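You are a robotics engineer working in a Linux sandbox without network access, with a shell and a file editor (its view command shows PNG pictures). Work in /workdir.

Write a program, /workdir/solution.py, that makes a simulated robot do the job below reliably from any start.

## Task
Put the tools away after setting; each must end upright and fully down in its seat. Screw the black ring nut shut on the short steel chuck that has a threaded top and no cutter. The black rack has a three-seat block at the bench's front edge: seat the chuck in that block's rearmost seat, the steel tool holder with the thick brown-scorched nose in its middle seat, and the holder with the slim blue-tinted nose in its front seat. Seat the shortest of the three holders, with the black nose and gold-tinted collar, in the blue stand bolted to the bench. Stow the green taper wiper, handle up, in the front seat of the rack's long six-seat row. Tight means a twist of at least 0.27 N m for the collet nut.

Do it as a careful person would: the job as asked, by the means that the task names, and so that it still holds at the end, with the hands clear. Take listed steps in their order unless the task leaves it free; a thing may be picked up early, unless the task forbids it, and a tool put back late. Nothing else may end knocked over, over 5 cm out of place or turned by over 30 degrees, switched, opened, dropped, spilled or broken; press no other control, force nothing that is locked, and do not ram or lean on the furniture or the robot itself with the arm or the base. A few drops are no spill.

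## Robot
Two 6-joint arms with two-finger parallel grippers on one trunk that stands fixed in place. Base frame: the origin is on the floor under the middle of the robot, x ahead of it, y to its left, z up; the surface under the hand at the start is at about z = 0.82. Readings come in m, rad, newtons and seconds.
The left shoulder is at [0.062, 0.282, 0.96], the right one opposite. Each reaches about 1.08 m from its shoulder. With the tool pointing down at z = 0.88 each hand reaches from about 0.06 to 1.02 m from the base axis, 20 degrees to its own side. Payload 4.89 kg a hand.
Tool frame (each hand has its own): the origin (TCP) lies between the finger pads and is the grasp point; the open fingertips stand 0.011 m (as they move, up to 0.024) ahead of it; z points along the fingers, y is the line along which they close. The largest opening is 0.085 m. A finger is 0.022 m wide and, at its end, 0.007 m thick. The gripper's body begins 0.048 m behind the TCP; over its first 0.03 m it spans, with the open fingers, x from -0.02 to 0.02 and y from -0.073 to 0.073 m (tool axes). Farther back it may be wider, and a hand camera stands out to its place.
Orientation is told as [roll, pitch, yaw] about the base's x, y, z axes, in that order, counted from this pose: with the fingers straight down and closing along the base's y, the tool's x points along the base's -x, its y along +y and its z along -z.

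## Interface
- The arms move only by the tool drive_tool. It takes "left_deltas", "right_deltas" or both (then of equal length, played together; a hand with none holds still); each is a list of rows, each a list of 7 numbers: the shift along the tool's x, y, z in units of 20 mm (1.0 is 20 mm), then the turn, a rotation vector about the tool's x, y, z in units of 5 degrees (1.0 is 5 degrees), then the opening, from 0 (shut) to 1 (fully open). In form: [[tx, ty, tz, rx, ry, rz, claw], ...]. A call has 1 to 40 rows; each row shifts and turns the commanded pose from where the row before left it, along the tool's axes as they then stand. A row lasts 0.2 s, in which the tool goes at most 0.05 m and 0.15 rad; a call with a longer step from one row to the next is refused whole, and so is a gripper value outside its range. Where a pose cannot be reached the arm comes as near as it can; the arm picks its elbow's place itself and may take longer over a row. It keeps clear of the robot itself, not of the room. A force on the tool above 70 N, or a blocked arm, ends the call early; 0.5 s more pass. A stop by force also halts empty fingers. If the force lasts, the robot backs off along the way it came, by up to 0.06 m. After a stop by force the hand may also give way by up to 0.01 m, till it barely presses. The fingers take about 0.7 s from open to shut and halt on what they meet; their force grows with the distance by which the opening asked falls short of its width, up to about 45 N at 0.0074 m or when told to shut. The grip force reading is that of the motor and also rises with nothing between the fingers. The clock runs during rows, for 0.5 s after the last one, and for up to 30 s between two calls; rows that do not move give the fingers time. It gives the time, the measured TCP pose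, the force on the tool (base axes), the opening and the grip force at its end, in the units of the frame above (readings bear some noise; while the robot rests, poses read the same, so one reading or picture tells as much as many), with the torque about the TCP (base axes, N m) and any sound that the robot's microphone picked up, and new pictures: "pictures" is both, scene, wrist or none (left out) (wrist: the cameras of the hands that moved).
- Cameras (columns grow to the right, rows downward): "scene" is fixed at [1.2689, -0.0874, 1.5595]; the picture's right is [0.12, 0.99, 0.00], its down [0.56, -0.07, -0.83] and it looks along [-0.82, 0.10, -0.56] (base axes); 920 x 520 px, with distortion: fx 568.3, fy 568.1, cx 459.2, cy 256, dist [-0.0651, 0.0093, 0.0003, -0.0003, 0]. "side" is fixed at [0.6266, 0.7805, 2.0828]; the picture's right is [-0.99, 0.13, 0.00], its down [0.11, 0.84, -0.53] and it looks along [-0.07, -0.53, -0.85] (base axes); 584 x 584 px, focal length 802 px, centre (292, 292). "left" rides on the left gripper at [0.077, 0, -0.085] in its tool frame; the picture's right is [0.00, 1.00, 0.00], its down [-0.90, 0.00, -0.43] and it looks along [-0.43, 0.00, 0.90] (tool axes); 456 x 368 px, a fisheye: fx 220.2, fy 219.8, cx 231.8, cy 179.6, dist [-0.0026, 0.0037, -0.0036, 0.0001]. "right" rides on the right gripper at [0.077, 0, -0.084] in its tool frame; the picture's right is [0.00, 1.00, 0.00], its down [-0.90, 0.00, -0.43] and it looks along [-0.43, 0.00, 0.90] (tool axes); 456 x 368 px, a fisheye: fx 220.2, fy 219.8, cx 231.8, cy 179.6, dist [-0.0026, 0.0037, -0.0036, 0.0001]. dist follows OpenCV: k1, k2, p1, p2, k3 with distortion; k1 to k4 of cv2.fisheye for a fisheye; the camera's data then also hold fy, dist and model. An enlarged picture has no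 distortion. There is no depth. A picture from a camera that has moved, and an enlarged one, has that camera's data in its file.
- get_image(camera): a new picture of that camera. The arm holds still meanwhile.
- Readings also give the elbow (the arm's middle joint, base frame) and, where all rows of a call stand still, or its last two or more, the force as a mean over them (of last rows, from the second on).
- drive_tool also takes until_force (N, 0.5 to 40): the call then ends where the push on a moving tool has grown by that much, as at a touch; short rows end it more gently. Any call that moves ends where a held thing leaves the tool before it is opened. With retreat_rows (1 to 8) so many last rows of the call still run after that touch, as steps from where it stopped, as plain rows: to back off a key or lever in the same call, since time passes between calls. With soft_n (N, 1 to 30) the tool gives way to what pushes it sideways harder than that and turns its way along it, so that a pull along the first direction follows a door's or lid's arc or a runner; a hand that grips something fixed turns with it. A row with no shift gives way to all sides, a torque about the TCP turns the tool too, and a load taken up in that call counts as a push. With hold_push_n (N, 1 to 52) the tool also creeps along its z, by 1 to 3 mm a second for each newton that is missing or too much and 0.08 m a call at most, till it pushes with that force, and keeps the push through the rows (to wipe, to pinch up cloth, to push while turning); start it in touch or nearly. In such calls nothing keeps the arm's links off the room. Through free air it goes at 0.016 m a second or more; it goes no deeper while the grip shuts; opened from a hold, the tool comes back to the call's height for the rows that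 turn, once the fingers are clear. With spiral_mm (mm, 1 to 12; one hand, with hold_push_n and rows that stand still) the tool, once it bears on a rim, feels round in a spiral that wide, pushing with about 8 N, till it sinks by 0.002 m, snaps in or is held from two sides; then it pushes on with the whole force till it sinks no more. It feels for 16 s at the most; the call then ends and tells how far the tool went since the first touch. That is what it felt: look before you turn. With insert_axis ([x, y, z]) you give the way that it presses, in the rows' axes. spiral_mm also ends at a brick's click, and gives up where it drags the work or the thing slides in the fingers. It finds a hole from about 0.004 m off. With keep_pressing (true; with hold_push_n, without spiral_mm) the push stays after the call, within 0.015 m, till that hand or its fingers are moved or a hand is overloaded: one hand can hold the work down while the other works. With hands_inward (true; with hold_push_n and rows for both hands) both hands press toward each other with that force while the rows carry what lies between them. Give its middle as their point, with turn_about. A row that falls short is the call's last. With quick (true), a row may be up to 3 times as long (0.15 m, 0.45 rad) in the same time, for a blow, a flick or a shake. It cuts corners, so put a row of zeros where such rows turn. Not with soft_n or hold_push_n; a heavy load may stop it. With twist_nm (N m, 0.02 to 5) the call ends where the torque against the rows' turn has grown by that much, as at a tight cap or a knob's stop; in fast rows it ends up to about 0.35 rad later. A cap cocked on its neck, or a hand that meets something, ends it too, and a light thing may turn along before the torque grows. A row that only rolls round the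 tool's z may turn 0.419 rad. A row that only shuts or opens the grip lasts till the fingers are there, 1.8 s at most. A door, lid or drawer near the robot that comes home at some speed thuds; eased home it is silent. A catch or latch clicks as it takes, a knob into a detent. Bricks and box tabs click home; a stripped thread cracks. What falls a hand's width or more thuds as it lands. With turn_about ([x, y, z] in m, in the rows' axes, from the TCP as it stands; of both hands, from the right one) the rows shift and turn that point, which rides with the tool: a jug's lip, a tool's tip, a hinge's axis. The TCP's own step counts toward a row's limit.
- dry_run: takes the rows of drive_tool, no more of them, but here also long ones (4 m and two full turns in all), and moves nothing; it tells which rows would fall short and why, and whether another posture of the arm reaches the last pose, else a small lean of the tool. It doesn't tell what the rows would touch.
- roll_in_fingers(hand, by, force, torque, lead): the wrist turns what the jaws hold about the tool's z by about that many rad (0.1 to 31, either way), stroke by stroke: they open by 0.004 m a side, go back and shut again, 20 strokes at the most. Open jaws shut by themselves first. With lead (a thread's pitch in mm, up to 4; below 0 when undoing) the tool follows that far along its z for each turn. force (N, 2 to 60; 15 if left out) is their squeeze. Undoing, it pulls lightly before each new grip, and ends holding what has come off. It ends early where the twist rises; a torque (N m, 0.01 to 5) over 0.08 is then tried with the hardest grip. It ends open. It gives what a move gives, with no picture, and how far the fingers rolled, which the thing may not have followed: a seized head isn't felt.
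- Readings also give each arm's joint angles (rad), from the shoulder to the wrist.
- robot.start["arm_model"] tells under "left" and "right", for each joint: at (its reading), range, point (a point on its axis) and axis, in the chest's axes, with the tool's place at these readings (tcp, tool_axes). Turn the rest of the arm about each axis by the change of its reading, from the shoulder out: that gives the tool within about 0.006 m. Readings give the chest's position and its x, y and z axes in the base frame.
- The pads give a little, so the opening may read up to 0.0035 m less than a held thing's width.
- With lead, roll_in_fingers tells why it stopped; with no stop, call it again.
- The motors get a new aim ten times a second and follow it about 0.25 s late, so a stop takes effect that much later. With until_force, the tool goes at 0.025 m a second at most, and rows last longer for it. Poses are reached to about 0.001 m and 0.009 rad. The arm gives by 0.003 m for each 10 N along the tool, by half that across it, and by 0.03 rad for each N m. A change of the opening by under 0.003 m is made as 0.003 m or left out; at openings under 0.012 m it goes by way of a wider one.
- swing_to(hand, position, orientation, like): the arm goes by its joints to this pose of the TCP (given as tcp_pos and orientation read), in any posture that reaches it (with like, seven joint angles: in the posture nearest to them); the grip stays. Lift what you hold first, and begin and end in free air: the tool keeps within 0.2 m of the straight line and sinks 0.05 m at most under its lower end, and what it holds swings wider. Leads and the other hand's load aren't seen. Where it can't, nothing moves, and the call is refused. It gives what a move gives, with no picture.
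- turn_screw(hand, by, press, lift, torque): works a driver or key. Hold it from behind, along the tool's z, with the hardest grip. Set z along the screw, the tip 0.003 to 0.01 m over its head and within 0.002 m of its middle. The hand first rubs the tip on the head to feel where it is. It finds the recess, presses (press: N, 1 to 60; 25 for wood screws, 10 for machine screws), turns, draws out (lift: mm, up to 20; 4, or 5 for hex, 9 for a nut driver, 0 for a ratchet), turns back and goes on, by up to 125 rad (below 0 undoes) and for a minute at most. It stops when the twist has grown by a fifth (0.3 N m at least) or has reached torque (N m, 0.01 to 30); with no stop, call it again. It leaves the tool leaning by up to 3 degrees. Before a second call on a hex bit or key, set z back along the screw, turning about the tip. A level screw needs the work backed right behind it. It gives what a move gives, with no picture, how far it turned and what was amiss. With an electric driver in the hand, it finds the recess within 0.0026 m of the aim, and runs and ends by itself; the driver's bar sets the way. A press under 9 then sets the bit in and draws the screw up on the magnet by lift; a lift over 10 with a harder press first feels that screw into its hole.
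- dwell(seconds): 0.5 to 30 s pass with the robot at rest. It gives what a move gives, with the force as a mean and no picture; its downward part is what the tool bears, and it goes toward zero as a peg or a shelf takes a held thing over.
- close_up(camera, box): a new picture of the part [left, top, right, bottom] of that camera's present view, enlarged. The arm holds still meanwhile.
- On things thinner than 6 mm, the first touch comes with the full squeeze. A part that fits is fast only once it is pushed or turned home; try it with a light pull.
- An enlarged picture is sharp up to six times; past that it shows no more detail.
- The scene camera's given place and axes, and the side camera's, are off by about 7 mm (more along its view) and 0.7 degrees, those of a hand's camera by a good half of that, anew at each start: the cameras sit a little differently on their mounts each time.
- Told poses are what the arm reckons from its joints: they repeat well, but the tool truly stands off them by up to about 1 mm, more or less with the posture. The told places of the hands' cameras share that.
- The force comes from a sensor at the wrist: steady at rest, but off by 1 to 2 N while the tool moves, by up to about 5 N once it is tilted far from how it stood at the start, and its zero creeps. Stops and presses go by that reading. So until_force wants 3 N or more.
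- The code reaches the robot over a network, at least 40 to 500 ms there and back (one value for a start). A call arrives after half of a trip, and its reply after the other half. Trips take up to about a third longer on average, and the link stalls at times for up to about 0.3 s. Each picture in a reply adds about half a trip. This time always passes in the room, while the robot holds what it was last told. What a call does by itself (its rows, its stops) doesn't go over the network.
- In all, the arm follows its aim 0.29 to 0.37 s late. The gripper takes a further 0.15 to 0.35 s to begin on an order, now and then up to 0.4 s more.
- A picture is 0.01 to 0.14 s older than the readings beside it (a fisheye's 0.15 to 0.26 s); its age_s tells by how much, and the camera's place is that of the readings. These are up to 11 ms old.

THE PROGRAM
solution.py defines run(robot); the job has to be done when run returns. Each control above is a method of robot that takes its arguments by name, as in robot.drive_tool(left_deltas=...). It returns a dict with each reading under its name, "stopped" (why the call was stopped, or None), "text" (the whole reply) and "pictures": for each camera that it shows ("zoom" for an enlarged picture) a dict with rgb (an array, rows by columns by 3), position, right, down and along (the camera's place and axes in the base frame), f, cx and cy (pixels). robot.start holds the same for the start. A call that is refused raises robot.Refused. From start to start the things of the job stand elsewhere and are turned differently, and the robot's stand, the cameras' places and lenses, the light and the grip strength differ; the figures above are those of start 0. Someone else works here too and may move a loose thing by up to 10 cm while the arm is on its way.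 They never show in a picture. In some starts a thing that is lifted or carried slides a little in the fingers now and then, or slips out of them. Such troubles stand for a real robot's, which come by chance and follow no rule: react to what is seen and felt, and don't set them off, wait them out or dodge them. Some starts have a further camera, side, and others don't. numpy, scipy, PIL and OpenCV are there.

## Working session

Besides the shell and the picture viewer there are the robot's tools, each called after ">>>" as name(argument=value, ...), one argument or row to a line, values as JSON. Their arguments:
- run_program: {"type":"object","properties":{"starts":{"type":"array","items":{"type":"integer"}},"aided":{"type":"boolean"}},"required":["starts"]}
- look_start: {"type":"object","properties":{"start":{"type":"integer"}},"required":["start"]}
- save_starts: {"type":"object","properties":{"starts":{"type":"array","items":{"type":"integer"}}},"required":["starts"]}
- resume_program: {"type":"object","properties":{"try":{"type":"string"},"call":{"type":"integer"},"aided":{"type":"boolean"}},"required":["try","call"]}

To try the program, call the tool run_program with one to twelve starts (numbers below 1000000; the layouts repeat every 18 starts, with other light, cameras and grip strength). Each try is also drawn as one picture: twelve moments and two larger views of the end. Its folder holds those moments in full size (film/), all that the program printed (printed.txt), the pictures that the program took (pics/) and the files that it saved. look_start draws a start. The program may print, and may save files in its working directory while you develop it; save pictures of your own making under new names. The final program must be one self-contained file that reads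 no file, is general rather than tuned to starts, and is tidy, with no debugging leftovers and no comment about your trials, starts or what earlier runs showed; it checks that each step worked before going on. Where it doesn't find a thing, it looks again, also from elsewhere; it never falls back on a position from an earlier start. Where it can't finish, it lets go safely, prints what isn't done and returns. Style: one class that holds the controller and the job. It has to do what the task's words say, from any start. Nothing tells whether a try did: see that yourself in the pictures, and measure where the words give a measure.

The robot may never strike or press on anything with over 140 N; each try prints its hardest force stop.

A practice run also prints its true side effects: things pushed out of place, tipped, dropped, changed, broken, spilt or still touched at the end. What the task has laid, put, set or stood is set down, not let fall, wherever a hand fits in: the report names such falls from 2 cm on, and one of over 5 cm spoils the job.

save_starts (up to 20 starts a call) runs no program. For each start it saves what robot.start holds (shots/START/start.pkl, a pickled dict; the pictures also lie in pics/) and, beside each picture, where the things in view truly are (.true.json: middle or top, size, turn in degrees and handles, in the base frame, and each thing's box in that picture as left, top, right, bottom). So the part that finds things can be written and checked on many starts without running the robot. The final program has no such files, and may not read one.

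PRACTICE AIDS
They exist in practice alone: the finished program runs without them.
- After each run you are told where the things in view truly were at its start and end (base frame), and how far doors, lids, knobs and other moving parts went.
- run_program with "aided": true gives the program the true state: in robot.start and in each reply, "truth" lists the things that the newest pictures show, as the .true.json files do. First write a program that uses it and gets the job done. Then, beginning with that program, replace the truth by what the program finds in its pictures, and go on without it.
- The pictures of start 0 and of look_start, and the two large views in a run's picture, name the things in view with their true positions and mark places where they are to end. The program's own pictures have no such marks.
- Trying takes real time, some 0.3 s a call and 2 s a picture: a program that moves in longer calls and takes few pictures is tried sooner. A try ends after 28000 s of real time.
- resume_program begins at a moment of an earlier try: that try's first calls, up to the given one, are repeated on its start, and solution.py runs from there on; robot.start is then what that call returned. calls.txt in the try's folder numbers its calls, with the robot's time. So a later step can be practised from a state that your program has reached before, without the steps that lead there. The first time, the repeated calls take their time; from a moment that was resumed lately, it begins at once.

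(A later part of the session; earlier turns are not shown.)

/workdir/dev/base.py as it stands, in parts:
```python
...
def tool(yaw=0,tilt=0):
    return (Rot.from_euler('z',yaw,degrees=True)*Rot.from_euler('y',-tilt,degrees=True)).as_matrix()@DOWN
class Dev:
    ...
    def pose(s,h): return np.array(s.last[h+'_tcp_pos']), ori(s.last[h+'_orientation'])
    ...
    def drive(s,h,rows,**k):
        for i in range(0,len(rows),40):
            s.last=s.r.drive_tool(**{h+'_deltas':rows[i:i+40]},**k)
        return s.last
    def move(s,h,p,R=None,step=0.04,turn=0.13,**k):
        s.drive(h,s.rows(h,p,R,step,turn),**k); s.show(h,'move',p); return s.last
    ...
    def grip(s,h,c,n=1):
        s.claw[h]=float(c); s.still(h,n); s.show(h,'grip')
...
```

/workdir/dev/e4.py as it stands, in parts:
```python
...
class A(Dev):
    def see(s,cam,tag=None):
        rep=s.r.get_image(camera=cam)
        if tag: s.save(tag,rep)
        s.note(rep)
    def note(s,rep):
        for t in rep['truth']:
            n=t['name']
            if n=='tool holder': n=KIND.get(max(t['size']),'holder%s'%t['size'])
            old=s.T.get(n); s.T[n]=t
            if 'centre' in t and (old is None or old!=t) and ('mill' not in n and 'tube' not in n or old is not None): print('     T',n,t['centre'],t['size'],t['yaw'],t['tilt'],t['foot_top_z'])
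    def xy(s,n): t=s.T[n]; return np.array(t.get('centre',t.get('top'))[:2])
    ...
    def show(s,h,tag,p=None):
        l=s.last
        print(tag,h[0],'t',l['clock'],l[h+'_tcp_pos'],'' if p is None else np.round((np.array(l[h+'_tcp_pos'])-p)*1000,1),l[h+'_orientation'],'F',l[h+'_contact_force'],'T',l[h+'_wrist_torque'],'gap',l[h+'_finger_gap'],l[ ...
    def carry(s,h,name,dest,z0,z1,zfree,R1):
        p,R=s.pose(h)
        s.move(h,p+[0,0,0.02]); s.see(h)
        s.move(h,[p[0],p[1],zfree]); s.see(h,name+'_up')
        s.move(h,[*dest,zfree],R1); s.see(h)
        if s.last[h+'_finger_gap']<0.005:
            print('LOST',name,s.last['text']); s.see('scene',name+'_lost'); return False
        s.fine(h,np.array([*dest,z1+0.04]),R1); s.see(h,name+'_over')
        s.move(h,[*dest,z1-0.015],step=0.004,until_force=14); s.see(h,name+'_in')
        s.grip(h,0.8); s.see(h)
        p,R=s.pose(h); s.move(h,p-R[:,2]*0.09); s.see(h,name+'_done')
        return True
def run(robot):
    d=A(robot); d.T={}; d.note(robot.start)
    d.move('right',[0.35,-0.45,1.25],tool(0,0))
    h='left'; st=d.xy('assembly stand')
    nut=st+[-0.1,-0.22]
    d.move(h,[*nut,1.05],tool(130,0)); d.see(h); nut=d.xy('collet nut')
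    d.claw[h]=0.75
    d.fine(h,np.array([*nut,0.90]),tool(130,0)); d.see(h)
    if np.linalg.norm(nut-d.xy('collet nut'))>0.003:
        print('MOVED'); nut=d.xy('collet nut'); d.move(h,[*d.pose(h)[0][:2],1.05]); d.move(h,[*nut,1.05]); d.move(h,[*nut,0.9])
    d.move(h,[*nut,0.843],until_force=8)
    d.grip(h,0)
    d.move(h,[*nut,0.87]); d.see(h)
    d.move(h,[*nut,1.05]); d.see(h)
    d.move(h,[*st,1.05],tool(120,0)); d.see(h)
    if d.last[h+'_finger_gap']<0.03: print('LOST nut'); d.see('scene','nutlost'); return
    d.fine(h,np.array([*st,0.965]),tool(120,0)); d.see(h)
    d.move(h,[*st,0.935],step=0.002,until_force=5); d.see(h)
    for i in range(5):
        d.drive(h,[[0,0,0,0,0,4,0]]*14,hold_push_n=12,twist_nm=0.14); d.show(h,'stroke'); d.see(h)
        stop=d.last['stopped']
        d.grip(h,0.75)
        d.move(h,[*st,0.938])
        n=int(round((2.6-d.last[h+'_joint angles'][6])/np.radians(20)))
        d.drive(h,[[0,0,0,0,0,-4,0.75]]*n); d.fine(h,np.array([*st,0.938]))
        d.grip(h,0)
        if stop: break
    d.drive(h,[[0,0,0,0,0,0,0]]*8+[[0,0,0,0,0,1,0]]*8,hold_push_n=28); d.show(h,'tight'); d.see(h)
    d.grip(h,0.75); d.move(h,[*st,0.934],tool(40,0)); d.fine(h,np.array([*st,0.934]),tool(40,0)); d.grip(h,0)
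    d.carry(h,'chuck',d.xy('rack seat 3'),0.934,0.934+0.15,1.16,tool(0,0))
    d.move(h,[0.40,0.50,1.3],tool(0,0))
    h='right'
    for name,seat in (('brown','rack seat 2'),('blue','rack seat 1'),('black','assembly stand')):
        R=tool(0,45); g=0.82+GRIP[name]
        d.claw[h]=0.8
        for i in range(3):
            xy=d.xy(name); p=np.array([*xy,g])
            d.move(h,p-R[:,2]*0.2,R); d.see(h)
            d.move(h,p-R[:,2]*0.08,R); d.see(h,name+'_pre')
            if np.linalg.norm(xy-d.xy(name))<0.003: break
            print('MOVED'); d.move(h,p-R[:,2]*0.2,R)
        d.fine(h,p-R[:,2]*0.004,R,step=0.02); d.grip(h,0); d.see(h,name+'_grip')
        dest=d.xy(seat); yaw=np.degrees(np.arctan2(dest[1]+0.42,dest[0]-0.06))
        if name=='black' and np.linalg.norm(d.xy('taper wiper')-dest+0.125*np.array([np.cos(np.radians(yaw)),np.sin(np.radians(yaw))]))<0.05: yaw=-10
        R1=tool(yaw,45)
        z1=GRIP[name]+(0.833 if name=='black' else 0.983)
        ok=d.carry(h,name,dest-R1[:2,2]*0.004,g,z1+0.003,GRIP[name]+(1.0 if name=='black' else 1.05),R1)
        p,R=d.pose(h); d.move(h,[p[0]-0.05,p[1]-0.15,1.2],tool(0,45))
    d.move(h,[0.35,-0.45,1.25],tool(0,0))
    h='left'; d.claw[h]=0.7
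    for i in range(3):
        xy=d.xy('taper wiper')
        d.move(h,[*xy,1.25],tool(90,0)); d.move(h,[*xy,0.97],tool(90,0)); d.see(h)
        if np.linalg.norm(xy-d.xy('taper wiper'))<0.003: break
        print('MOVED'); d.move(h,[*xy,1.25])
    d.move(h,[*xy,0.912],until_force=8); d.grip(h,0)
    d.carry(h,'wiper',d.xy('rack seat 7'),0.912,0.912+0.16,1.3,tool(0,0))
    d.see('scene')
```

```bash
cd /workdir; R=runs/$(ls runs | tail -1); cat $R/printed.txt | cut -c1-200 | sed 's/, /,/g'
```

```text
     T collet chuck [0.72,0.12,0.882] [0.063,0.063,0.098] -90.0 0 [0.833,0.931]
     T taper wiper [0.467,0.138,0.873] [0.06,0.06,0.107] 21.0 0 [0.82,0.927]
     T brown [0.523,-0.378,0.907] [0.063,0.063,0.174] 161.0 0 [0.82,0.994]
     T blue [0.513,-0.161,0.912] [0.063,0.063,0.185] 80.0 0 [0.82,1.005]
     T black [0.546,0.008,0.897] [0.063,0.063,0.154] 134.0 0 [0.82,0.974]
move r t 2.7 [0.3486,-0.4494,1.2498] [-1.4  0.6 -0.2] [0.005,-0.002,0.0] F [0.3,0.4,-0.4] T [-0.06,0.05,0.0] gap 0.0852 0.1  
move l t 7.1 [0.6201,-0.1006,1.0496] [ 0.1 -0.6 -0.4] [0.003,0.0,2.269] F [0.0,0.2,0.0] T [-0.04,0.01,0.01] gap 0.0852 0.0  
     T 12 mm end mill [0.72,-0.061,0.869] [0.012,0.012,0.083] -70.0 0 [0.828,0.911]
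     T collet nut [0.62,-0.1,0.831] [0.05,0.05,0.022] -90.0 0 [0.82,0.842]
     T 12 mm end mill [0.72,-0.023,0.869] [0.012,0.012,0.083] -90.0 0 [0.828,0.911]
move l t 8.8 [0.6211,-0.0981,0.9009] [1.1 1.9 0.9] [0.0,0.0,2.267] F [-0.3,-0.4,0.5] T [0.04,-0.05,0.0] gap 0.0643 0.1  
move l t 9.8 [0.62,-0.1004,0.8996] [ 0.  -0.4 -0.4] [0.0,0.002,2.267] F [-0.2,0.3,-0.1] T [-0.05,-0.02,-0.01] gap 0.0643 0.1  
     T 12 mm end mill [0.72,-0.099,0.869] [0.012,0.012,0.083] -50.0 0 [0.828,0.911]
     T 12 mm end mill [0.72,-0.061,0.869] [0.012,0.012,0.083] -70.0 0 [0.828,0.911]
     T 12 mm end mill [0.72,-0.023,0.869] [0.012,0.012,0.083] -90.0 0 [0.828,0.911]
move l t 13.0 [0.6203,-0.1,0.8425] [ 0.3  0.  -0.5] [0.0,0.002,2.267] F [-0.2,0.3,0.3] T [-0.03,-0.05,0.01] gap 0.0643 0.0  
grip l t 15.1 [0.6198,-0.1003,0.8429]  [-0.002,0.002,2.271] F [-0.2,0.2,0.0] T [-0.07,-0.03,0.01] gap 0.0492 44.3  
move l t 16.2 [0.6199,-0.0999,0.8693] [-0.1  0.1 -0.7] [0.0,0.0,2.271] F [-0.5,-0.1,-1.6] T [0.01,-0.08,0.0] gap 0.0492 44.3  
     T collet nut [0.621,-0.1,0.857] [0.05,0.05,0.022] -90.0 0 [0.846,0.868]
     T 12 mm end mill [0.72,-0.099,0.869] [0.012,0.012,0.083] -50.0 0 [0.828,0.911]
     T 12 mm end mill [0.72,-0.061,0.869] [0.012,0.012,0.083] -70.0 0 [0.828,0.911]
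     T 12 mm end mill [0.72,-0.023,0.869] [0.012,0.012,0.083] -90.0 0 [0.828,0.911]
move l t 18.2 [0.6199,-0.0997,1.0504] [-0.1  0.3  0.4] [0.0,0.0,2.271] F [-0.2,0.4,-1.9] T [-0.05,-0.04,0.0] gap 0.0492 45.1  
     T collet nut [0.621,-0.1,1.038] [0.05,0.05,0.022] -90.0 0 [1.027,1.049]
     T 12 mm end mill [0.72,-0.099,0.869] [0.012,0.012,0.083] -50.0 0 [0.828,0.911]
     T 12 mm end mill [0.72,-0.061,0.869] [0.012,0.012,0.083] -70.0 0 [0.828,0.911]
     T 12 mm end mill [0.72,-0.023,0.869] [0.012,0.012,0.083] -90.0 0 [0.828,0.911]
move l t 20.7 [0.7195,0.1196,1.0512] [-0.5 -0.4  1.2] [-0.003,-0.004,2.092] F [-0.4,-0.4,-1.5] T [0.05,-0.05,-0.01] gap 0.0492 44.2  
     T collet nut [0.72,0.12,1.039] [0.05,0.05,0.022] -100.0 0 [1.028,1.05]
     T 12 mm end mill [0.72,-0.061,0.869] [0.012,0.012,0.083] -70.0 0 [0.828,0.911]
     T 12 mm end mill [0.72,-0.099,0.869] [0.012,0.012,0.083] -50.0 0 [0.828,0.911]
move l t 22.3 [0.7204,0.1198,0.9642] [ 0.4 -0.2 -0.8] [-0.002,0.007,2.093] F [-0.2,0.3,-1.2] T [-0.04,-0.04,0.0] gap 0.0492 44.9  
     T collet nut [0.721,0.12,0.952] [0.05,0.05,0.022] -100.0 0 [0.941,0.963]
     T 12 mm end mill [0.72,-0.023,0.869] [0.012,0.012,0.083] -90.0 0 [0.828,0.911]
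     T 12 mm end mill [0.72,-0.061,0.869] [0.012,0.012,0.083] -70.0 0 [0.828,0.911]
     T 12 mm end mill [0.72,-0.099,0.869] [0.012,0.012,0.083] -50.0 0 [0.828,0.911]
move l t 24.7 [0.7204,0.1199,0.9542] [ 0.4 -0.1 19.2] [-0.002,0.005,2.093] F [-0.3,0.0,0.2] T [-0.01,-0.05,0.02] gap 0.0492 44.4 stopped in row 8 (left hand): the force on the tool changed by 
     T collet nut [0.721,0.12,0.942] [0.05,0.05,0.022] -100.0 0 [0.931,0.953]
     T 12 mm end mill [0.72,-0.023,0.869] [0.012,0.012,0.083] -90.0 0 [0.828,0.911]
     T 12 mm end mill [0.72,-0.061,0.869] [0.012,0.012,0.083] -70.0 0 [0.828,0.911]
     T 12 mm end mill [0.72,-0.099,0.869] [0.012,0.012,0.083] -50.0 0 [0.828,0.911]
stroke l t 28.5 [0.7198,0.1192,0.9413]  [0.0,0.0,-2.792] F [-6.0,-0.3,11.3] T [0.07,0.08,0.05] gap 0.0487 43.3  
     T collet chuck [0.72,0.12,0.882] [0.063,0.063,0.098] -91.0 0 [0.833,0.931]
     T collet nut [0.72,0.12,0.93] [0.05,0.05,0.022] -22.0 0 [0.919,0.941]
     T 12 mm end mill [0.72,-0.023,0.869] [0.012,0.012,0.083] -90.0 0 [0.828,0.911]
     T 12 mm end mill [0.72,-0.061,0.869] [0.012,0.012,0.083] -70.0 0 [0.828,0.911]
     T 12 mm end mill [0.72,-0.099,0.869] [0.012,0.012,0.083] -50.0 0 [0.828,0.911]
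grip l t 30.4 [0.7198,0.1192,0.9414]  [0.0,0.0,-2.796] F [-0.5,0.1,0.2] T [-0.01,-0.07,0.01] gap 0.0643 0.1  
move l t 31.4 [0.7208,0.1202,0.9327] [ 0.8  0.2 -5.3] [0.0,0.0,-2.787] F [0.1,0.4,0.0] T [-0.06,0.01,0.01] gap 0.0643 0.1  
move l t 36.1 [0.7196,0.1206,0.9374] [-0.4  0.6 -0.6] [0.0,0.002,2.445] F [0.1,0.3,-0.1] T [-0.04,0.0,0.0] gap 0.0643 0.0  
grip l t 38.2 [0.7194,0.1204,0.9375]  [0.002,0.002,2.445] F [0.1,0.5,0.0] T [-0.05,0.0,-0.01] gap 0.0487 44.4  
stroke l t 41.8 [0.72,0.1189,0.9363]  [0.002,-0.003,-2.438] F [-3.1,-1.2,11.7] T [0.02,0.07,0.06] gap 0.0487 43.4  
     T collet chuck [0.721,0.12,0.882] [0.063,0.063,0.098] -91.0 0 [0.833,0.931]
     T collet nut [0.721,0.12,0.928] [0.05,0.05,0.022] 58.0 0 [0.917,0.939]
     T 12 mm end mill [0.72,-0.023,0.869] [0.012,0.012,0.083] -90.0 0 [0.828,0.911]
     T 12 mm end mill [0.72,-0.061,0.869] [0.012,0.012,0.083] -70.0 0 [0.828,0.911]
     T 12 mm end mill [0.72,-0.099,0.869] [0.012,0.012,0.083] -50.0 0 [0.828,0.911]
grip l t 43.8 [0.72,0.1189,0.9363]  [0.002,-0.003,-2.438] F [-0.3,0.7,0.2] T [-0.09,-0.05,0.01] gap 0.0641 0.0  
move l t 44.7 [0.7199,0.1214,0.9321] [-0.1  1.4 -5.9] [0.002,-0.005,-2.438] F [-0.2,0.1,0.5] T [-0.01,-0.04,0.01] gap 0.0641 0.1  
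move l t 49.4 [0.7199,0.1202,0.9379] [-0.1  0.2 -0.1] [0.0,0.002,2.447] F [0.2,0.2,0.0] T [-0.04,0.03,0.0] gap 0.0641 0.1  
grip l t 51.3 [0.7198,0.1201,0.938]  [0.002,0.002,2.447] F [0.1,0.0,-0.1] T [0.0,0.02,0.0] gap 0.0497 44.5  
stroke l t 54.5 [0.7198,0.1198,0.9349]  [0.007,-0.005,-1.433] F [0.9,0.6,0.9] T [-0.01,0.08,-0.05] gap 0.0485 39.7 stopped in row 13 (left hand): the torque grew by the amount asked; the comma
     T collet chuck [0.72,0.121,0.882] [0.063,0.063,0.098] -93.0 0 [0.833,0.931]
     T collet nut [0.72,0.121,0.928] [0.05,0.05,0.022] -157.0 0 [0.917,0.939]
     T 12 mm end mill [0.72,-0.023,0.869] [0.012,0.012,0.083] -90.0 0 [0.828,0.911]
     T 12 mm end mill [0.72,-0.061,0.869] [0.012,0.012,0.083] -70.0 0 [0.828,0.911]
     T 12 mm end mill [0.72,-0.099,0.869] [0.012,0.012,0.083] -50.0 0 [0.828,0.911]
grip l t 56.3 [0.7198,0.1197,0.9349]  [0.007,-0.005,-1.428] F [-0.1,0.0,0.2] T [0.0,-0.03,0.0] gap 0.0636 0.0  
move l t 57.2 [0.7194,0.1197,0.9381] [-0.6 -0.3  0.1] [0.007,-0.005,-1.428] F [0.0,-0.2,-0.1] T [0.02,0.0,0.0] gap 0.0636 0.1  
move l t 61.1 [0.7198,0.1198,0.9382] [-0.2 -0.2  0.2] [-0.002,0.012,2.416] F [-0.6,0.2,0.5] T [-0.02,-0.1,0.0] gap 0.0636 0.1  
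grip l t 63.0 [0.7198,0.1197,0.9383]  [-0.002,0.012,2.416] F [-0.1,0.1,0.6] T [-0.01,-0.04,0.0] gap 0.0497 44.3  
tight l t 67.0 [0.7203,0.1187,0.9206]  [-0.01,0.007,1.723] F [-5.4,-0.8,19.6] T [-0.08,0.12,0.32] gap 0.048 36.7  
     T collet chuck [0.72,0.121,0.882] [0.063,0.063,0.098] -116.0 0 [0.833,0.931]
     T collet nut [0.72,0.121,0.927] [0.05,0.05,0.022] 175.0 0 [0.916,0.938]
     T 12 mm end mill [0.72,-0.023,0.869] [0.012,0.012,0.083] -90.0 0 [0.828,0.911]
     T 12 mm end mill [0.72,-0.061,0.869] [0.012,0.012,0.083] -70.0 0 [0.828,0.911]
     T 12 mm end mill [0.72,-0.099,0.869] [0.012,0.012,0.083] -50.0 0 [0.828,0.911]
grip l t 69.0 [0.7202,0.1188,0.9207]  [-0.01,0.007,1.724] F [0.0,0.0,0.4] T [-0.01,-0.02,0.01] gap 0.0643 0.1  
move l t 71.3 [0.7205,0.1208,0.924] [  0.5   0.8 -10. ] [0.003,-0.003,0.691] F [0.1,0.2,0.1] T [-0.03,0.01,-0.01] gap 0.0643 0.1  
move l t 72.2 [0.7201,0.1207,0.9339] [ 0.1  0.7 -0.1] [-0.002,0.001,0.693] F [0.1,0.1,-0.2] T [0.0,0.0,-0.01] gap 0.0643 0.1  
grip l t 74.5 [0.72,0.1203,0.9342]  [-0.002,0.001,0.693] F [-0.1,0.2,0.0] T [-0.03,-0.04,-0.02] gap 0.048 44.1  
move l t 75.6 [0.7199,0.1205,0.9545] [-0.1  0.2  0.3] [0.0,0.003,0.693] F [0.0,0.6,-9.9] T [-0.09,0.0,-0.01] gap 0.048 44.4  
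     T collet chuck [0.72,0.121,0.902] [0.063,0.063,0.098] -116.0 0 [0.853,0.951]
     T collet nut [0.72,0.121,0.947] [0.05,0.05,0.022] 175.0 0 [0.936,0.958]
     T 12 mm end mill [0.72,-0.023,0.869] [0.012,0.012,0.083] -90.0 0 [0.828,0.911]
     T 12 mm end mill [0.72,-0.061,0.869] [0.012,0.012,0.083] -70.0 0 [0.828,0.911]
     T 12 mm end mill [0.72,-0.099,0.869] [0.012,0.012,0.083] -50.0 0 [0.828,0.911]
move l t 78.0 [0.7197,0.1206,1.1591] [-0.3  0.3 -0.9] [0.0,0.003,0.693] F [0.4,0.3,-9.2] T [-0.06,0.04,0.01] gap 0.048 44.0  
     T collet chuck [0.72,0.121,1.107] [0.063,0.063,0.098] -116.0 0 [1.058,1.156]
     T collet nut [0.72,0.121,1.153] [0.05,0.05,0.022] 175.0 0 [1.142,1.164]
     T 12 mm end mill [0.72,-0.023,0.869] [0.012,0.012,0.083] -90.0 0 [0.828,0.911]
     T 12 mm end mill [0.72,-0.061,0.869] [0.012,0.012,0.083] -70.0 0 [0.828,0.911]
     T 12 mm end mill [0.72,-0.099,0.869] [0.012,0.012,0.083] -50.0 0 [0.828,0.911]
move l t 80.2 [0.6537,0.3172,1.1604] [-0.3  0.2  0.4] [0.002,0.003,0.003] F [-0.1,-0.1,-10.0] T [-0.01,-0.02,0.0] gap 0.048 43.8  
     T collet chuck [0.654,0.318,1.108] [0.063,0.063,0.098] -156.0 0 [1.059,1.157]
     T collet nut [0.654,0.318,1.154] [0.05,0.05,0.022] 135.0 0 [1.143,1.165]
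move l t 81.4 [0.6547,0.3159,1.1242] [ 0.7 -1.1  0.2] [0.0,0.0,0.003] F [-0.4,0.2,-9.6] T [-0.04,-0.06,0.0] gap 0.048 44.2  
move l t 82.3 [0.6531,0.3176,1.1233] [-0.9  0.6 -0.7] [-0.002,-0.005,-0.005] F [0.0,0.3,-9.8] T [-0.05,0.0,0.0] gap 0.048 44.0  
move l t 83.3 [0.6548,0.3166,1.1243] [ 0.8 -0.4  0.3] [0.0,0.002,0.004] F [0.2,0.3,-9.8] T [-0.05,0.01,-0.01] gap 0.048 44.4  
     T collet chuck [0.654,0.317,1.072] [0.063,0.063,0.098] -155.0 0 [1.023,1.121]
     T collet nut [0.654,0.317,1.118] [0.05,0.05,0.022] 135.0 0 [1.107,1.129]
     T 12 mm end mill [0.72,-0.023,0.869] [0.012,0.012,0.083] -90.0 0 [0.828,0.911]
move l t 85.5 [0.6547,0.315,1.1083] [ 0.7 -2.  39.3] [-0.005,0.0,0.003] F [-0.1,0.9,-9.8] T [-0.1,-0.08,0.0] gap 0.048 44.9 stopped in row 6 (left hand): the force on the tool changed by as mu
     T collet chuck [0.654,0.316,1.058] [0.063,0.063,0.098] -157.0 1 [1.008,1.107]
     T collet nut [0.654,0.315,1.103] [0.05,0.05,0.022] 135.0 1 [1.092,1.115]
grip l t 87.0 [0.6548,0.3168,1.1091]  [-0.005,0.0,0.003] F [-0.2,0.0,0.6] T [0.0,-0.04,0.0] gap 0.0684 0.0  
     T collet chuck [0.654,0.316,1.057] [0.063,0.063,0.098] -157.0 0 [1.008,1.106]
     T collet nut [0.654,0.316,1.103] [0.05,0.05,0.022] 135.0 0 [1.092,1.114]
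move l t 88.6 [0.6542,0.317,1.1997] [-0.6 -0.2  0.6] [-0.005,0.0,0.003] F [0.1,0.6,-0.2] T [-0.08,0.0,-0.01] gap 0.0684 0.2  
move l t 91.5 [0.4004,0.4988,1.3008] [ 0.4 -1.2  0.8] [0.002,-0.002,0.004] F [0.3,0.2,0.5] T [-0.02,0.02,-0.01] gap 0.0684 0.0  
move r t 93.8 [0.3813,-0.3775,1.0643] [-0.3  0.5 -0.1] [0.005,-0.785,-0.006] F [2.3,-1.5,-0.3] T [0.13,0.19,0.17] gap 0.0684 0.0  
     T collet [0.726,-0.392,0.844] [0.033,0.031,0.04] -90.0 0 [0.824,0.864]
     T collet [0.726,-0.34,0.844] [0.033,0.031,0.04] -90.0 0 [0.824,0.864]
     T collet [0.726,-0.444,0.844] [0.033,0.031,0.04] -90.0 0 [0.824,0.864]
move r t 95.7 [0.4668,-0.378,0.9792] [ 0.4  0.  -0.4] [0.002,-0.783,-0.002] F [2.1,-1.1,0.2] T [0.08,0.24,0.14] gap 0.0684 0.1  
     T collet [0.726,-0.392,0.844] [0.033,0.031,0.04] -90.0 0 [0.824,0.864]
     T collet [0.726,-0.34,0.844] [0.033,0.031,0.04] -90.0 0 [0.824,0.864]
     T collet [0.726,-0.444,0.844] [0.033,0.031,0.04] -90.0 0 [0.824,0.864]
     T collet tray [0.75,-0.39,0.829] [0.17,0.11,0.018] -88.0 0 [0.82,0.838]
move r t 97.4 [0.5205,-0.378,0.9266] [0.3 0.  0.8] [0.0,-0.785,-0.002] F [1.5,-1.4,0.7] T [0.11,0.22,0.16] gap 0.0684 0.0  
grip r t 99.2 [0.5205,-0.378,0.9266]  [-0.004,-0.785,0.002] F [2.4,1.0,0.8] T [0.03,0.32,0.11] gap 0.0319 44.8  
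     T collet [0.726,-0.392,0.844] [0.033,0.031,0.04] -90.0 0 [0.824,0.864]
     T collet [0.726,-0.34,0.844] [0.033,0.031,0.04] -90.0 0 [0.824,0.864]
     T collet [0.726,-0.444,0.844] [0.033,0.031,0.04] -90.0 0 [0.824,0.864]
move r t 100.6 [0.5196,-0.3782,0.9463] [-0.9 -0.2 -0.3] [-0.002,-0.784,0.0] F [2.2,-1.0,-10.9] T [0.05,0.26,0.1] gap 0.0319 44.9  
     T brown [0.522,-0.378,0.927] [0.063,0.063,0.174] 161.0 0 [0.84,1.014]
     T collet [0.726,-0.392,0.844] [0.033,0.031,0.04] -90.0 0 [0.824,0.864]
     T collet [0.726,-0.34,0.844] [0.033,0.031,0.04] -90.0 0 [0.824,0.864]
     T collet [0.726,-0.444,0.844] [0.033,0.031,0.04] -90.0 0 [0.824,0.864]
move r t 102.9 [0.5202,-0.3773,1.1526] [-0.3  0.7 -0.4] [-0.003,-0.787,0.002] F [2.3,-1.5,-11.3] T [0.12,0.22,0.16] gap 0.0319 44.9  
     T brown [0.522,-0.377,1.133] [0.063,0.063,0.174] 161.0 1 [1.045,1.221]
     T collet [0.726,-0.392,0.844] [0.033,0.031,0.04] -90.0 0 [0.824,0.864]
     T collet [0.726,-0.34,0.844] [0.033,0.031,0.04] -90.0 0 [0.824,0.864]
     T collet [0.726,-0.444,0.844] [0.033,0.031,0.04] -90.0 0 [0.824,0.864]
move r t 107.6 [0.5452,0.3096,1.15] [-2.2  1.  -3. ] [-0.004,-0.78,0.981] F [0.2,-0.4,-10.4] T [-0.07,0.04,0.04] gap 0.0319 45.3  
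     T brown [0.547,0.311,1.132] [0.063,0.063,0.174] -143.0 1 [1.044,1.219]
move r t 108.8 [0.5485,0.3082,1.1301] [ 1.1 -0.4  1.1] [0.0,-0.787,0.985] F [-0.5,-1.1,-10.5] T [0.0,-0.03,0.04] gap 0.0319 44.6  
move r t 109.8 [0.5479,0.3086,1.1293] [ 0.5 -0.   0.3] [0.002,-0.787,0.986] F [-0.4,-0.9,-10.4] T [-0.01,0.0,0.03] gap 0.0319 45.3  
     T brown [0.549,0.311,1.109] [0.063,0.063,0.174] -142.0 1 [1.022,1.197]
move r t 112.2 [0.5474,0.3083,1.1146] [-0.  -0.3 40.6] [-0.004,-0.796,0.99] F [-0.8,0.9,-7.0] T [0.06,-0.04,0.05] gap 0.0319 44.3 stopped in row 7 (right hand): the force on the tool changed b
     T brown [0.549,0.31,1.095] [0.063,0.063,0.174] -142.0 0 [1.008,1.182]
grip r t 114.4 [0.5474,0.3082,1.1148]  [-0.001,-0.796,0.988] F [0.0,-0.5,0.4] T [-0.01,-0.01,0.03] gap 0.0684 0.1  
move r t 116.1 [0.5123,0.2553,1.1775] [ 0.4  0.7 -0.3] [-0.007,-0.789,0.983] F [-0.3,-0.7,0.2] T [0.02,-0.05,0.02] gap 0.0684 0.0  
move r t 118.7 [0.4622,0.1051,1.2015] [-0.1 -0.2  1.5] [0.0,-0.784,0.007] F [2.2,-1.0,-0.4] T [0.07,0.19,0.11] gap 0.0684 0.1  
move r t 121.0 [0.3703,-0.1601,1.0802] [-1.3  0.9 -1.2] [0.003,-0.784,-0.003] F [2.4,-1.3,-0.3] T [0.09,0.22,0.14] gap 0.0684 0.0  
     T 12 mm end mill [0.72,-0.099,0.869] [0.012,0.012,0.083] -50.0 0 [0.828,0.911]
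     T 12 mm end mill [0.72,-0.061,0.869] [0.012,0.012,0.083] -70.0 0 [0.828,0.911]
     T 12 mm end mill [0.72,-0.023,0.869] [0.012,0.012,0.083] -90.0 0 [0.828,0.911]
move r t 122.8 [0.4563,-0.1615,0.9965] [-0.1 -0.5 -0.1] [0.0,-0.781,-0.004] F [1.7,-1.7,0.5] T [0.13,0.22,0.19] gap 0.0684 0.1  
     T 12 mm end mill [0.72,-0.099,0.869] [0.012,0.012,0.083] -50.0 0 [0.828,0.911]
     T 12 mm end mill [0.72,-0.061,0.869] [0.012,0.012,0.083] -70.0 0 [0.828,0.911]
     T 12 mm end mill [0.72,-0.023,0.869] [0.012,0.012,0.083] -90.0 0 [0.828,0.911]
move r t 124.6 [0.5103,-0.1609,0.9438] [0.1 0.1 1. ] [-0.004,-0.787,-0.002] F [1.5,-1.3,0.1] T [0.09,0.17,0.15] gap 0.0684 0.0  
grip r t 126.3 [0.5101,-0.1608,0.9437]  [-0.003,-0.787,0.004] F [1.5,-1.0,0.8] T [0.05,0.2,0.15] gap 0.0247 44.5  
     T 12 mm end mill [0.72,-0.099,0.869] [0.012,0.012,0.083] -50.0 0 [0.828,0.911]
     T 12 mm end mill [0.72,-0.061,0.869] [0.012,0.012,0.083] -70.0 0 [0.828,0.911]
     T 12 mm end mill [0.72,-0.023,0.869] [0.012,0.012,0.083] -90.0 0 [0.828,0.911]
move r t 127.5 [0.5109,-0.1609,0.9624] [ 0.8 -0.1 -1.3] [-0.004,-0.784,0.004] F [2.7,-1.1,-9.7] T [0.08,0.25,0.13] gap 0.0247 44.2  
     T blue [0.513,-0.161,0.932] [0.063,0.063,0.185] 80.0 0 [0.84,1.025]
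     T 12 mm end mill [0.72,-0.099,0.869] [0.012,0.012,0.083] -50.0 0 [0.828,0.911]
     T 12 mm end mill [0.72,-0.061,0.869] [0.012,0.012,0.083] -70.0 0 [0.828,0.911]
     T 12 mm end mill [0.72,-0.023,0.869] [0.012,0.012,0.083] -90.0 0 [0.828,0.911]
move r t 129.7 [0.5088,-0.162,1.1702] [-1.3 -1.2  0.2] [-0.003,-0.786,0.004] F [2.1,-1.2,-10.0] T [0.09,0.21,0.13] gap 0.0247 44.9  
     T blue [0.512,-0.162,1.139] [0.063,0.063,0.185] 80.0 1 [1.046,1.232]
     T 12 mm end mill [0.72,-0.099,0.869] [0.012,0.012,0.083] -50.0 0 [0.828,0.911]
     T 12 mm end mill [0.72,-0.061,0.869] [0.012,0.012,0.083] -70.0 0 [0.828,0.911]
     T 12 mm end mill [0.72,-0.023,0.869] [0.012,0.012,0.083] -90.0 0 [0.828,0.911]
move r t 133.9 [0.4618,0.3006,1.1723] [1.2 0.1 2.3] [0.0,-0.785,1.061] F [-0.3,-0.4,-9.3] T [-0.03,-0.05,-0.01] gap 0.0247 44.9  
     T blue [0.463,0.303,1.141] [0.063,0.063,0.185] 141.0 1 [1.048,1.234]
move r t 135.9 [0.46,0.3009,1.1441] [-0.6  0.4 -1.9] [0.0,-0.785,1.061] F [-0.6,-0.7,-9.2] T [-0.02,-0.05,-0.01] gap 0.0247 44.3  
move r t 136.8 [0.4605,0.3005,1.1466] [-0.1 -0.   0.6] [0.0,-0.783,1.07] F [-0.8,-0.6,-9.0] T [-0.04,-0.09,-0.04] gap 0.0247 45.0  
     T blue [0.462,0.303,1.116] [0.063,0.063,0.185] 142.0 1 [1.023,1.209]
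move r t 139.2 [0.4612,0.3006,1.1316] [ 0.6  0.1 40.6] [-0.003,-0.792,1.073] F [-0.8,-0.5,-7.2] T [-0.02,-0.04,0.02] gap 0.0247 44.1 stopped in row 7 (right hand): the force on the tool change
     T blue [0.463,0.303,1.101] [0.063,0.063,0.185] 141.0 0 [1.008,1.193]
grip r t 141.2 [0.4613,0.3009,1.1316]  [0.0,-0.784,1.07] F [-1.0,-1.0,0.2] T [0.06,-0.14,-0.04] gap 0.0679 0.1  
     T blue [0.463,0.303,1.1] [0.063,0.063,0.185] 141.0 0 [1.008,1.193]
move r t 142.9 [0.4297,0.2444,1.1953] [-1.1 -0.8 -0. ] [0.0,-0.787,1.07] F [-1.1,-1.1,-0.1] T [0.09,-0.15,-0.03] gap 0.0679 0.1  
move r t 145.6 [0.3794,0.0948,1.1996] [-0.3  0.4 -0.4] [0.0,-0.787,0.002] F [2.0,-1.1,-0.1] T [0.08,0.2,0.12] gap 0.0679 0.2  
move r t 147.5 [0.4045,0.007,1.0472] [-0.1 -1.  -0.2] [0.005,-0.789,-0.004] F [2.4,-1.1,0.2] T [0.07,0.26,0.13] gap 0.0679 0.1  
     T 12 mm end mill [0.72,-0.061,0.869] [0.012,0.012,0.083] -70.0 0 [0.828,0.911]
     T 12 mm end mill [0.72,-0.099,0.869] [0.012,0.012,0.083] -50.0 0 [0.828,0.911]
move r t 149.1 [0.4886,0.0084,0.963] [-0.8  0.4  0.4] [-0.003,-0.779,-0.004] F [1.5,-0.7,0.4] T [0.04,0.19,0.09] gap 0.0679 0.1  
     T 12 mm end mill [0.72,-0.023,0.869] [0.012,0.012,0.083] -90.0 0 [0.828,0.911]
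     T 12 mm end mill [0.72,-0.061,0.869] [0.012,0.012,0.083] -70.0 0 [0.828,0.911]
     T 12 mm end mill [0.72,-0.099,0.869] [0.012,0.012,0.083] -50.0 0 [0.828,0.911]
move r t 150.9 [0.5436,0.0076,0.9088] [ 0.4 -0.4 -0. ] [-0.007,-0.785,0.007] F [1.7,-1.2,0.4] T [0.09,0.2,0.14] gap 0.0679 0.0  
grip r t 152.7 [0.5445,0.0074,0.9101]  [0.003,-0.789,0.0] F [2.9,-1.8,3.0] T [0.22,0.2,0.1] gap 0.0336 44.3  
     T black [0.546,0.007,0.897] [0.063,0.063,0.154] 134.0 0 [0.82,0.974]
     T 12 mm end mill [0.72,-0.023,0.869] [0.012,0.012,0.083] -90.0 0 [0.828,0.911]
     T 12 mm end mill [0.72,-0.061,0.869] [0.012,0.012,0.083] -70.0 0 [0.828,0.911]
     T 12 mm end mill [0.72,-0.099,0.869] [0.012,0.012,0.083] -50.0 0 [0.828,0.911]
move r t 153.9 [0.5434,0.0073,0.9282] [-1.1 -0.1 -1.9] [-0.005,-0.784,0.007] F [2.1,-1.1,-9.6] T [0.09,0.22,0.12] gap 0.0336 44.7  
     T black [0.545,0.007,0.915] [0.063,0.063,0.154] 134.0 0 [0.838,0.993]
     T 12 mm end mill [0.72,-0.023,0.869] [0.012,0.012,0.083] -90.0 0 [0.828,0.911]
     T 12 mm end mill [0.72,-0.061,0.869] [0.012,0.012,0.083] -70.0 0 [0.828,0.911]
     T 12 mm end mill [0.72,-0.099,0.869] [0.012,0.012,0.083] -50.0 0 [0.828,0.911]
move r t 155.7 [0.5438,0.0075,1.0865] [-0.7  0.1  0.5] [-0.005,-0.786,0.007] F [2.2,-1.1,-10.0] T [0.09,0.2,0.13] gap 0.0336 44.9  
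     T black [0.546,0.007,1.073] [0.063,0.063,0.154] 134.0 0 [0.996,1.151]
     T 12 mm end mill [0.72,-0.023,0.869] [0.012,0.012,0.083] -90.0 0 [0.828,0.911]
     T 12 mm end mill [0.72,-0.061,0.869] [0.012,0.012,0.083] -70.0 0 [0.828,0.911]
     T 12 mm end mill [0.72,-0.099,0.869] [0.012,0.012,0.083] -50.0 0 [0.828,0.911]
move r t 158.1 [0.7193,0.118,1.0857] [ 1.5 -0.2 -0.3] [0.0,-0.789,0.684] F [0.4,-1.1,-9.1] T [0.03,0.08,0.15] gap 0.0336 44.9  
     T black [0.72,0.119,1.073] [0.063,0.063,0.154] 173.0 0 [0.995,1.15]
     T 12 mm end mill [0.72,-0.023,0.869] [0.012,0.012,0.083] -90.0 0 [0.828,0.911]
     T 12 mm end mill [0.72,-0.061,0.869] [0.012,0.012,0.083] -70.0 0 [0.828,0.911]
     T 12 mm end mill [0.72,-0.099,0.869] [0.012,0.012,0.083] -50.0 0 [0.828,0.911]
move r t 159.9 [0.7167,0.1178,0.9621] [-1.1 -0.4  0.1] [0.002,-0.789,0.686] F [0.1,-0.9,-9.0] T [0.0,0.06,0.1] gap 0.0336 45.0  
move r t 160.9 [0.7184,0.1189,0.9626] [0.6 0.7 0.6] [-0.007,-0.78,0.691] F [0.6,-1.2,-9.2] T [0.04,0.08,0.14] gap 0.0336 44.8  
move r t 161.8 [0.7179,0.1183,0.9618] [ 0.1  0.1 -0.2] [0.002,-0.785,0.686] F [0.5,-0.5,-9.1] T [-0.05,0.09,0.09] gap 0.0336 44.7  
     T black [0.719,0.119,0.948] [0.063,0.063,0.154] 173.0 0 [0.871,1.026]
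     T 12 mm end mill [0.72,-0.023,0.869] [0.012,0.012,0.083] -90.0 0 [0.828,0.911]
     T 12 mm end mill [0.72,-0.061,0.869] [0.012,0.012,0.083] -70.0 0 [0.828,0.911]
     T 12 mm end mill [0.72,-0.099,0.869] [0.012,0.012,0.083] -50.0 0 [0.828,0.911]
move r t 165.4 [0.7182,0.1184,0.9233] [ 0.4  0.2 16.3] [0.003,-0.791,0.684] F [2.9,1.3,-6.0] T [0.03,0.04,0.11] gap 0.0336 44.9 stopped in row 13 (right hand): the force on the tool changed by
     T black [0.719,0.119,0.91] [0.063,0.063,0.154] 173.0 0 [0.833,0.987]
     T 12 mm end mill [0.72,-0.023,0.869] [0.012,0.012,0.083] -90.0 0 [0.828,0.911]
     T 12 mm end mill [0.72,-0.061,0.869] [0.012,0.012,0.083] -70.0 0 [0.828,0.911]
     T 12 mm end mill [0.72,-0.099,0.869] [0.012,0.012,0.083] -50.0 0 [0.828,0.911]
grip r t 167.2 [0.7173,0.1183,0.9234]  [0.003,-0.792,0.683] F [0.1,-0.6,0.3] T [0.01,0.0,0.06] gap 0.0684 0.1  
     T black [0.72,0.119,0.91] [0.063,0.063,0.154] 173.0 0 [0.833,0.987]
     T 12 mm end mill [0.72,-0.023,0.869] [0.012,0.012,0.083] -90.0 0 [0.828,0.911]
     T 12 mm end mill [0.72,-0.061,0.869] [0.012,0.012,0.083] -70.0 0 [0.828,0.911]
     T 12 mm end mill [0.72,-0.099,0.869] [0.012,0.012,0.083] -50.0 0 [0.828,0.911]
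move r t 168.8 [0.6681,0.077,0.9864] [ 0.3 -0.7 -0.2] [0.005,-0.787,0.683] F [-0.2,-0.8,0.5] T [0.02,0.0,0.05] gap 0.0684 0.1  
     T 12 mm end mill [0.72,-0.023,0.869] [0.012,0.012,0.083] -90.0 0 [0.828,0.911]
     T 12 mm end mill [0.72,-0.061,0.869] [0.012,0.012,0.083] -70.0 0 [0.828,0.911]
     T 12 mm end mill [0.72,-0.099,0.869] [0.012,0.012,0.083] -50.0 0 [0.828,0.911]
move r t 171.3 [0.6175,-0.073,1.2005] [-0.6  0.   0.5] [0.007,-0.789,-0.007] F [1.7,-0.6,-0.2] T [0.03,0.14,0.08] gap 0.0684 0.1  
move r t 174.4 [0.3497,-0.4477,1.2528] [-0.3  2.3  2.8] [-0.002,-0.001,-0.002] F [0.3,0.6,-0.3] T [-0.07,0.06,-0.01] gap 0.0684 0.0  
move l t 178.0 [0.4666,0.1374,1.2499] [-0.4 -0.6 -0.1] [0.0,0.002,1.573] F [0.0,0.5,0.8] T [-0.08,0.0,0.0] gap 0.0595 0.0  
move l t 180.2 [0.4681,0.1378,1.0012] [ 1.1 -0.2 31.2] [-0.001,0.003,1.573] F [0.1,0.8,0.9] T [-0.11,0.0,0.0] gap 0.0595 0.1 stopped in row 7 (left hand): the arm was blocked (forearm on somet
     T 12 mm end mill [0.72,-0.023,0.869] [0.012,0.012,0.083] -90.0 0 [0.828,0.911]
     T 12 mm end mill [0.72,-0.061,0.869] [0.012,0.012,0.083] -70.0 0 [0.828,0.911]
     T 12 mm end mill [0.72,-0.099,0.869] [0.012,0.012,0.083] -50.0 0 [0.828,0.911]
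move l t 182.7 [0.4624,0.1333,1.0076] [-4.6 -4.7 95.6] [-0.021,0.009,1.571] F [0.0,0.5,0.8] T [-0.07,0.0,0.01] gap 0.0595 0.0 stopped in row 1 (left hand): the arm was blocked (forearm on some
grip l t 184.4 [0.4624,0.1332,1.0078]  [-0.021,0.009,1.571] F [0.5,0.5,0.6] T [-0.07,0.06,0.0] gap 0.0 33.3  
move l t 185.3 [0.4623,0.1336,1.0283] [-0.1  0.4  0.5] [-0.023,0.009,1.571] F [0.2,0.5,0.3] T [-0.07,0.01,0.0] gap 0.0 33.1  
     T 12 mm end mill [0.72,-0.023,0.869] [0.012,0.012,0.083] -90.0 0 [0.828,0.911]
     T 12 mm end mill [0.72,-0.061,0.869] [0.012,0.012,0.083] -70.0 0 [0.828,0.911]
     T 12 mm end mill [0.72,-0.099,0.869] [0.012,0.012,0.083] -50.0 0 [0.828,0.911]
move l t 187.9 [0.4624,0.1329,1.299] [ 0.  -0.3 -1. ] [-0.023,0.009,1.571] F [0.2,0.9,0.3] T [-0.14,0.02,-0.01] gap 0.0 32.9  
move l t 191.4 [0.4703,0.4554,1.3003] [0.3 0.4 0.3] [0.0,0.001,-0.001] F [0.5,0.0,0.8] T [0.0,0.06,0.01] gap 0.0 32.7  
LOST wiper clock: 191.4
left_tcp_pos: [0.4703,0.4554,1.3003]
left_orientation: [0.0,0.001,-0.001]
left_contact_force: [0.5,0.0,0.8]
left_wrist_torque: [0.0,0.06,0.01]
left_finger_gap: 0.0
left_grasp_force: 32.7
left_joint angles: [-0.417,-0.157,0.0,1.302,1.143,1.571,-0.419]
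left_elbow: [0.0019,0.387,1.3799]
right_tcp_pos: [0.35,-0.448,1.2527]
right_orientation: [-0.005,0.003,-0.002]
right_contact_force: [0.0,0.4,0.2]
right_wrist_torque: [-0.06,0.01,0.0]
right_finger_gap: 0.0684
right_grasp_force: 0.0
right_joint angles: [-0.567,-0.487,0.0,1.639,1.154,1.576,-0.565]
right_elbow: [-0.104,-0.307,1.336]
left joints allow a turn about the tool's z of: [2.618,-3.316]
chest position: [-0.0002,-0.0001,0.96]
chest axes: [[1.0,0.0,0.0001],[0.0,1.0,0.0001],[-0.0001,-0.0001,1.0]]
hardest press of base,trunk or arm so far: 79 N
stops so far: 2
```

```bash
cd /workdir; python3 - <<'E'
s=open('dev/e4.py').read()
s=s.replace("""if 'centre' in t and (old is None or old!=t) and ('mill' not in n and 'tube' not in n or old is not None): print""","""if n in('brown','blue','black','collet nut','collet chuck','taper wiper') and old!=t or n.startswith('holder'): print""")
s=s.replace("""        s.move(h,p+[0,0,0.02]); s.see(h)
        s.move(h,[p[0],p[1],zfree]); s.see(h,name+'_up')
        s.move(h,[*dest,zfree],R1); s.see(h)
""","""        print('CARRY',name); g0=s.last[h+'_finger_gap']
        for q,Q in ((p+[0,0,0.02],None),([p[0],p[1],zfree],None),([*dest,zfree],R1)):
            s.move(h,q,Q)
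            if s.last['stopped'] or abs(s.last[h+'_finger_gap']-g0)>0.004: break
""")
s=s.replace("if s.last[h+'_finger_gap']<0.005:","if s.last[h+'_finger_gap']<0.005 or s.last['stopped']:")
s=s.replace("print('LOST',name,s.last['text']); s.see('scene',name+'_lost'); return False","print('LOST',name,[l for l in s.last['text'].split('\\n') if not l.startswith(('left_','right_','chest'))]); s.see(h,name+'_lostw'); s.see('scene',name+'_lost'); s.grip(h,0.8); s.move(h,[*s.pose(h)[0][:2],zfree]); return False")
s=s.replace("s.move(h,[*dest,z1-0.015],step=0.004,until_force=14); s.see(h,name+'_in')","s.move(h,[*dest,z1-0.015],step=0.004,until_force=14)")
s=s.replace("s.grip(h,0.8); s.see(h)\n","s.grip(h,0.8)\n")
s=s.replace("s.move(h,p-R[:,2]*0.09); s.see(h,name+'_done')","s.move(h,p-R[:,2]*0.09)")
s=s.replace("""    d.move(h,[*nut,0.87]); d.see(h)
    d.move(h,[*nut,1.05]); d.see(h)
    d.move(h,[*st,1.05],tool(120,0)); d.see(h)
""","""    print('CARRY nut')
    d.move(h,[*nut,0.87])
    d.move(h,[*nut,1.05])
    d.move(h,[*st,1.05],tool(120,0))
""")
s=s.replace("d.move(h,[*st,0.935],step=0.002,until_force=5); d.see(h)","d.move(h,[*st,0.935],step=0.002,until_force=5)")
s=s.replace("d.show(h,'stroke'); d.see(h)","d.show(h,'stroke')")
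s=s.replace("""    d.drive(h,[[0,0,0,0,0,0,0]]*8+[[0,0,0,0,0,1,0]]*8,hold_push_n=28); d.show(h,'tight'); d.see(h)
""","")
s=s.replace("0.934+0.15,1.16","0.934+0.175,1.18").replace("else 0.983","else 1.008").replace("else 1.05)","else 1.07)")
s=s.replace("d.move(h,p-R[:,2]*0.2,R); d.see(h)","d.move(h,p-R[:,2]*0.2,R)").replace("d.see(h,name+'_grip')","pass").replace("0.912+0.16,1.3","0.912+0.188,1.2")
i=s.index("    h='left'; d.claw[h]=0.7\n"); j=s.index("    d.see('scene')\n",i)
w=s[i:j].replace('1.25','1.2'); s=s[:i]+s[j:]
s=s.replace("    h='left'; st=d.xy(",w+"    d.move(h,[0.55,0.1,1.25])\n    h='left'; st=d.xy(")
s=s.replace("    d.move(h,[0.40,0.50,1.3],tool(0,0))","    d.move(h,[0.40,0.52,1.33],tool(0,0))")
open('dev/e5.py','w').write(s)
E
cat dev/base.py dev/e5.py > solution.py
```

```text
(no output)
```

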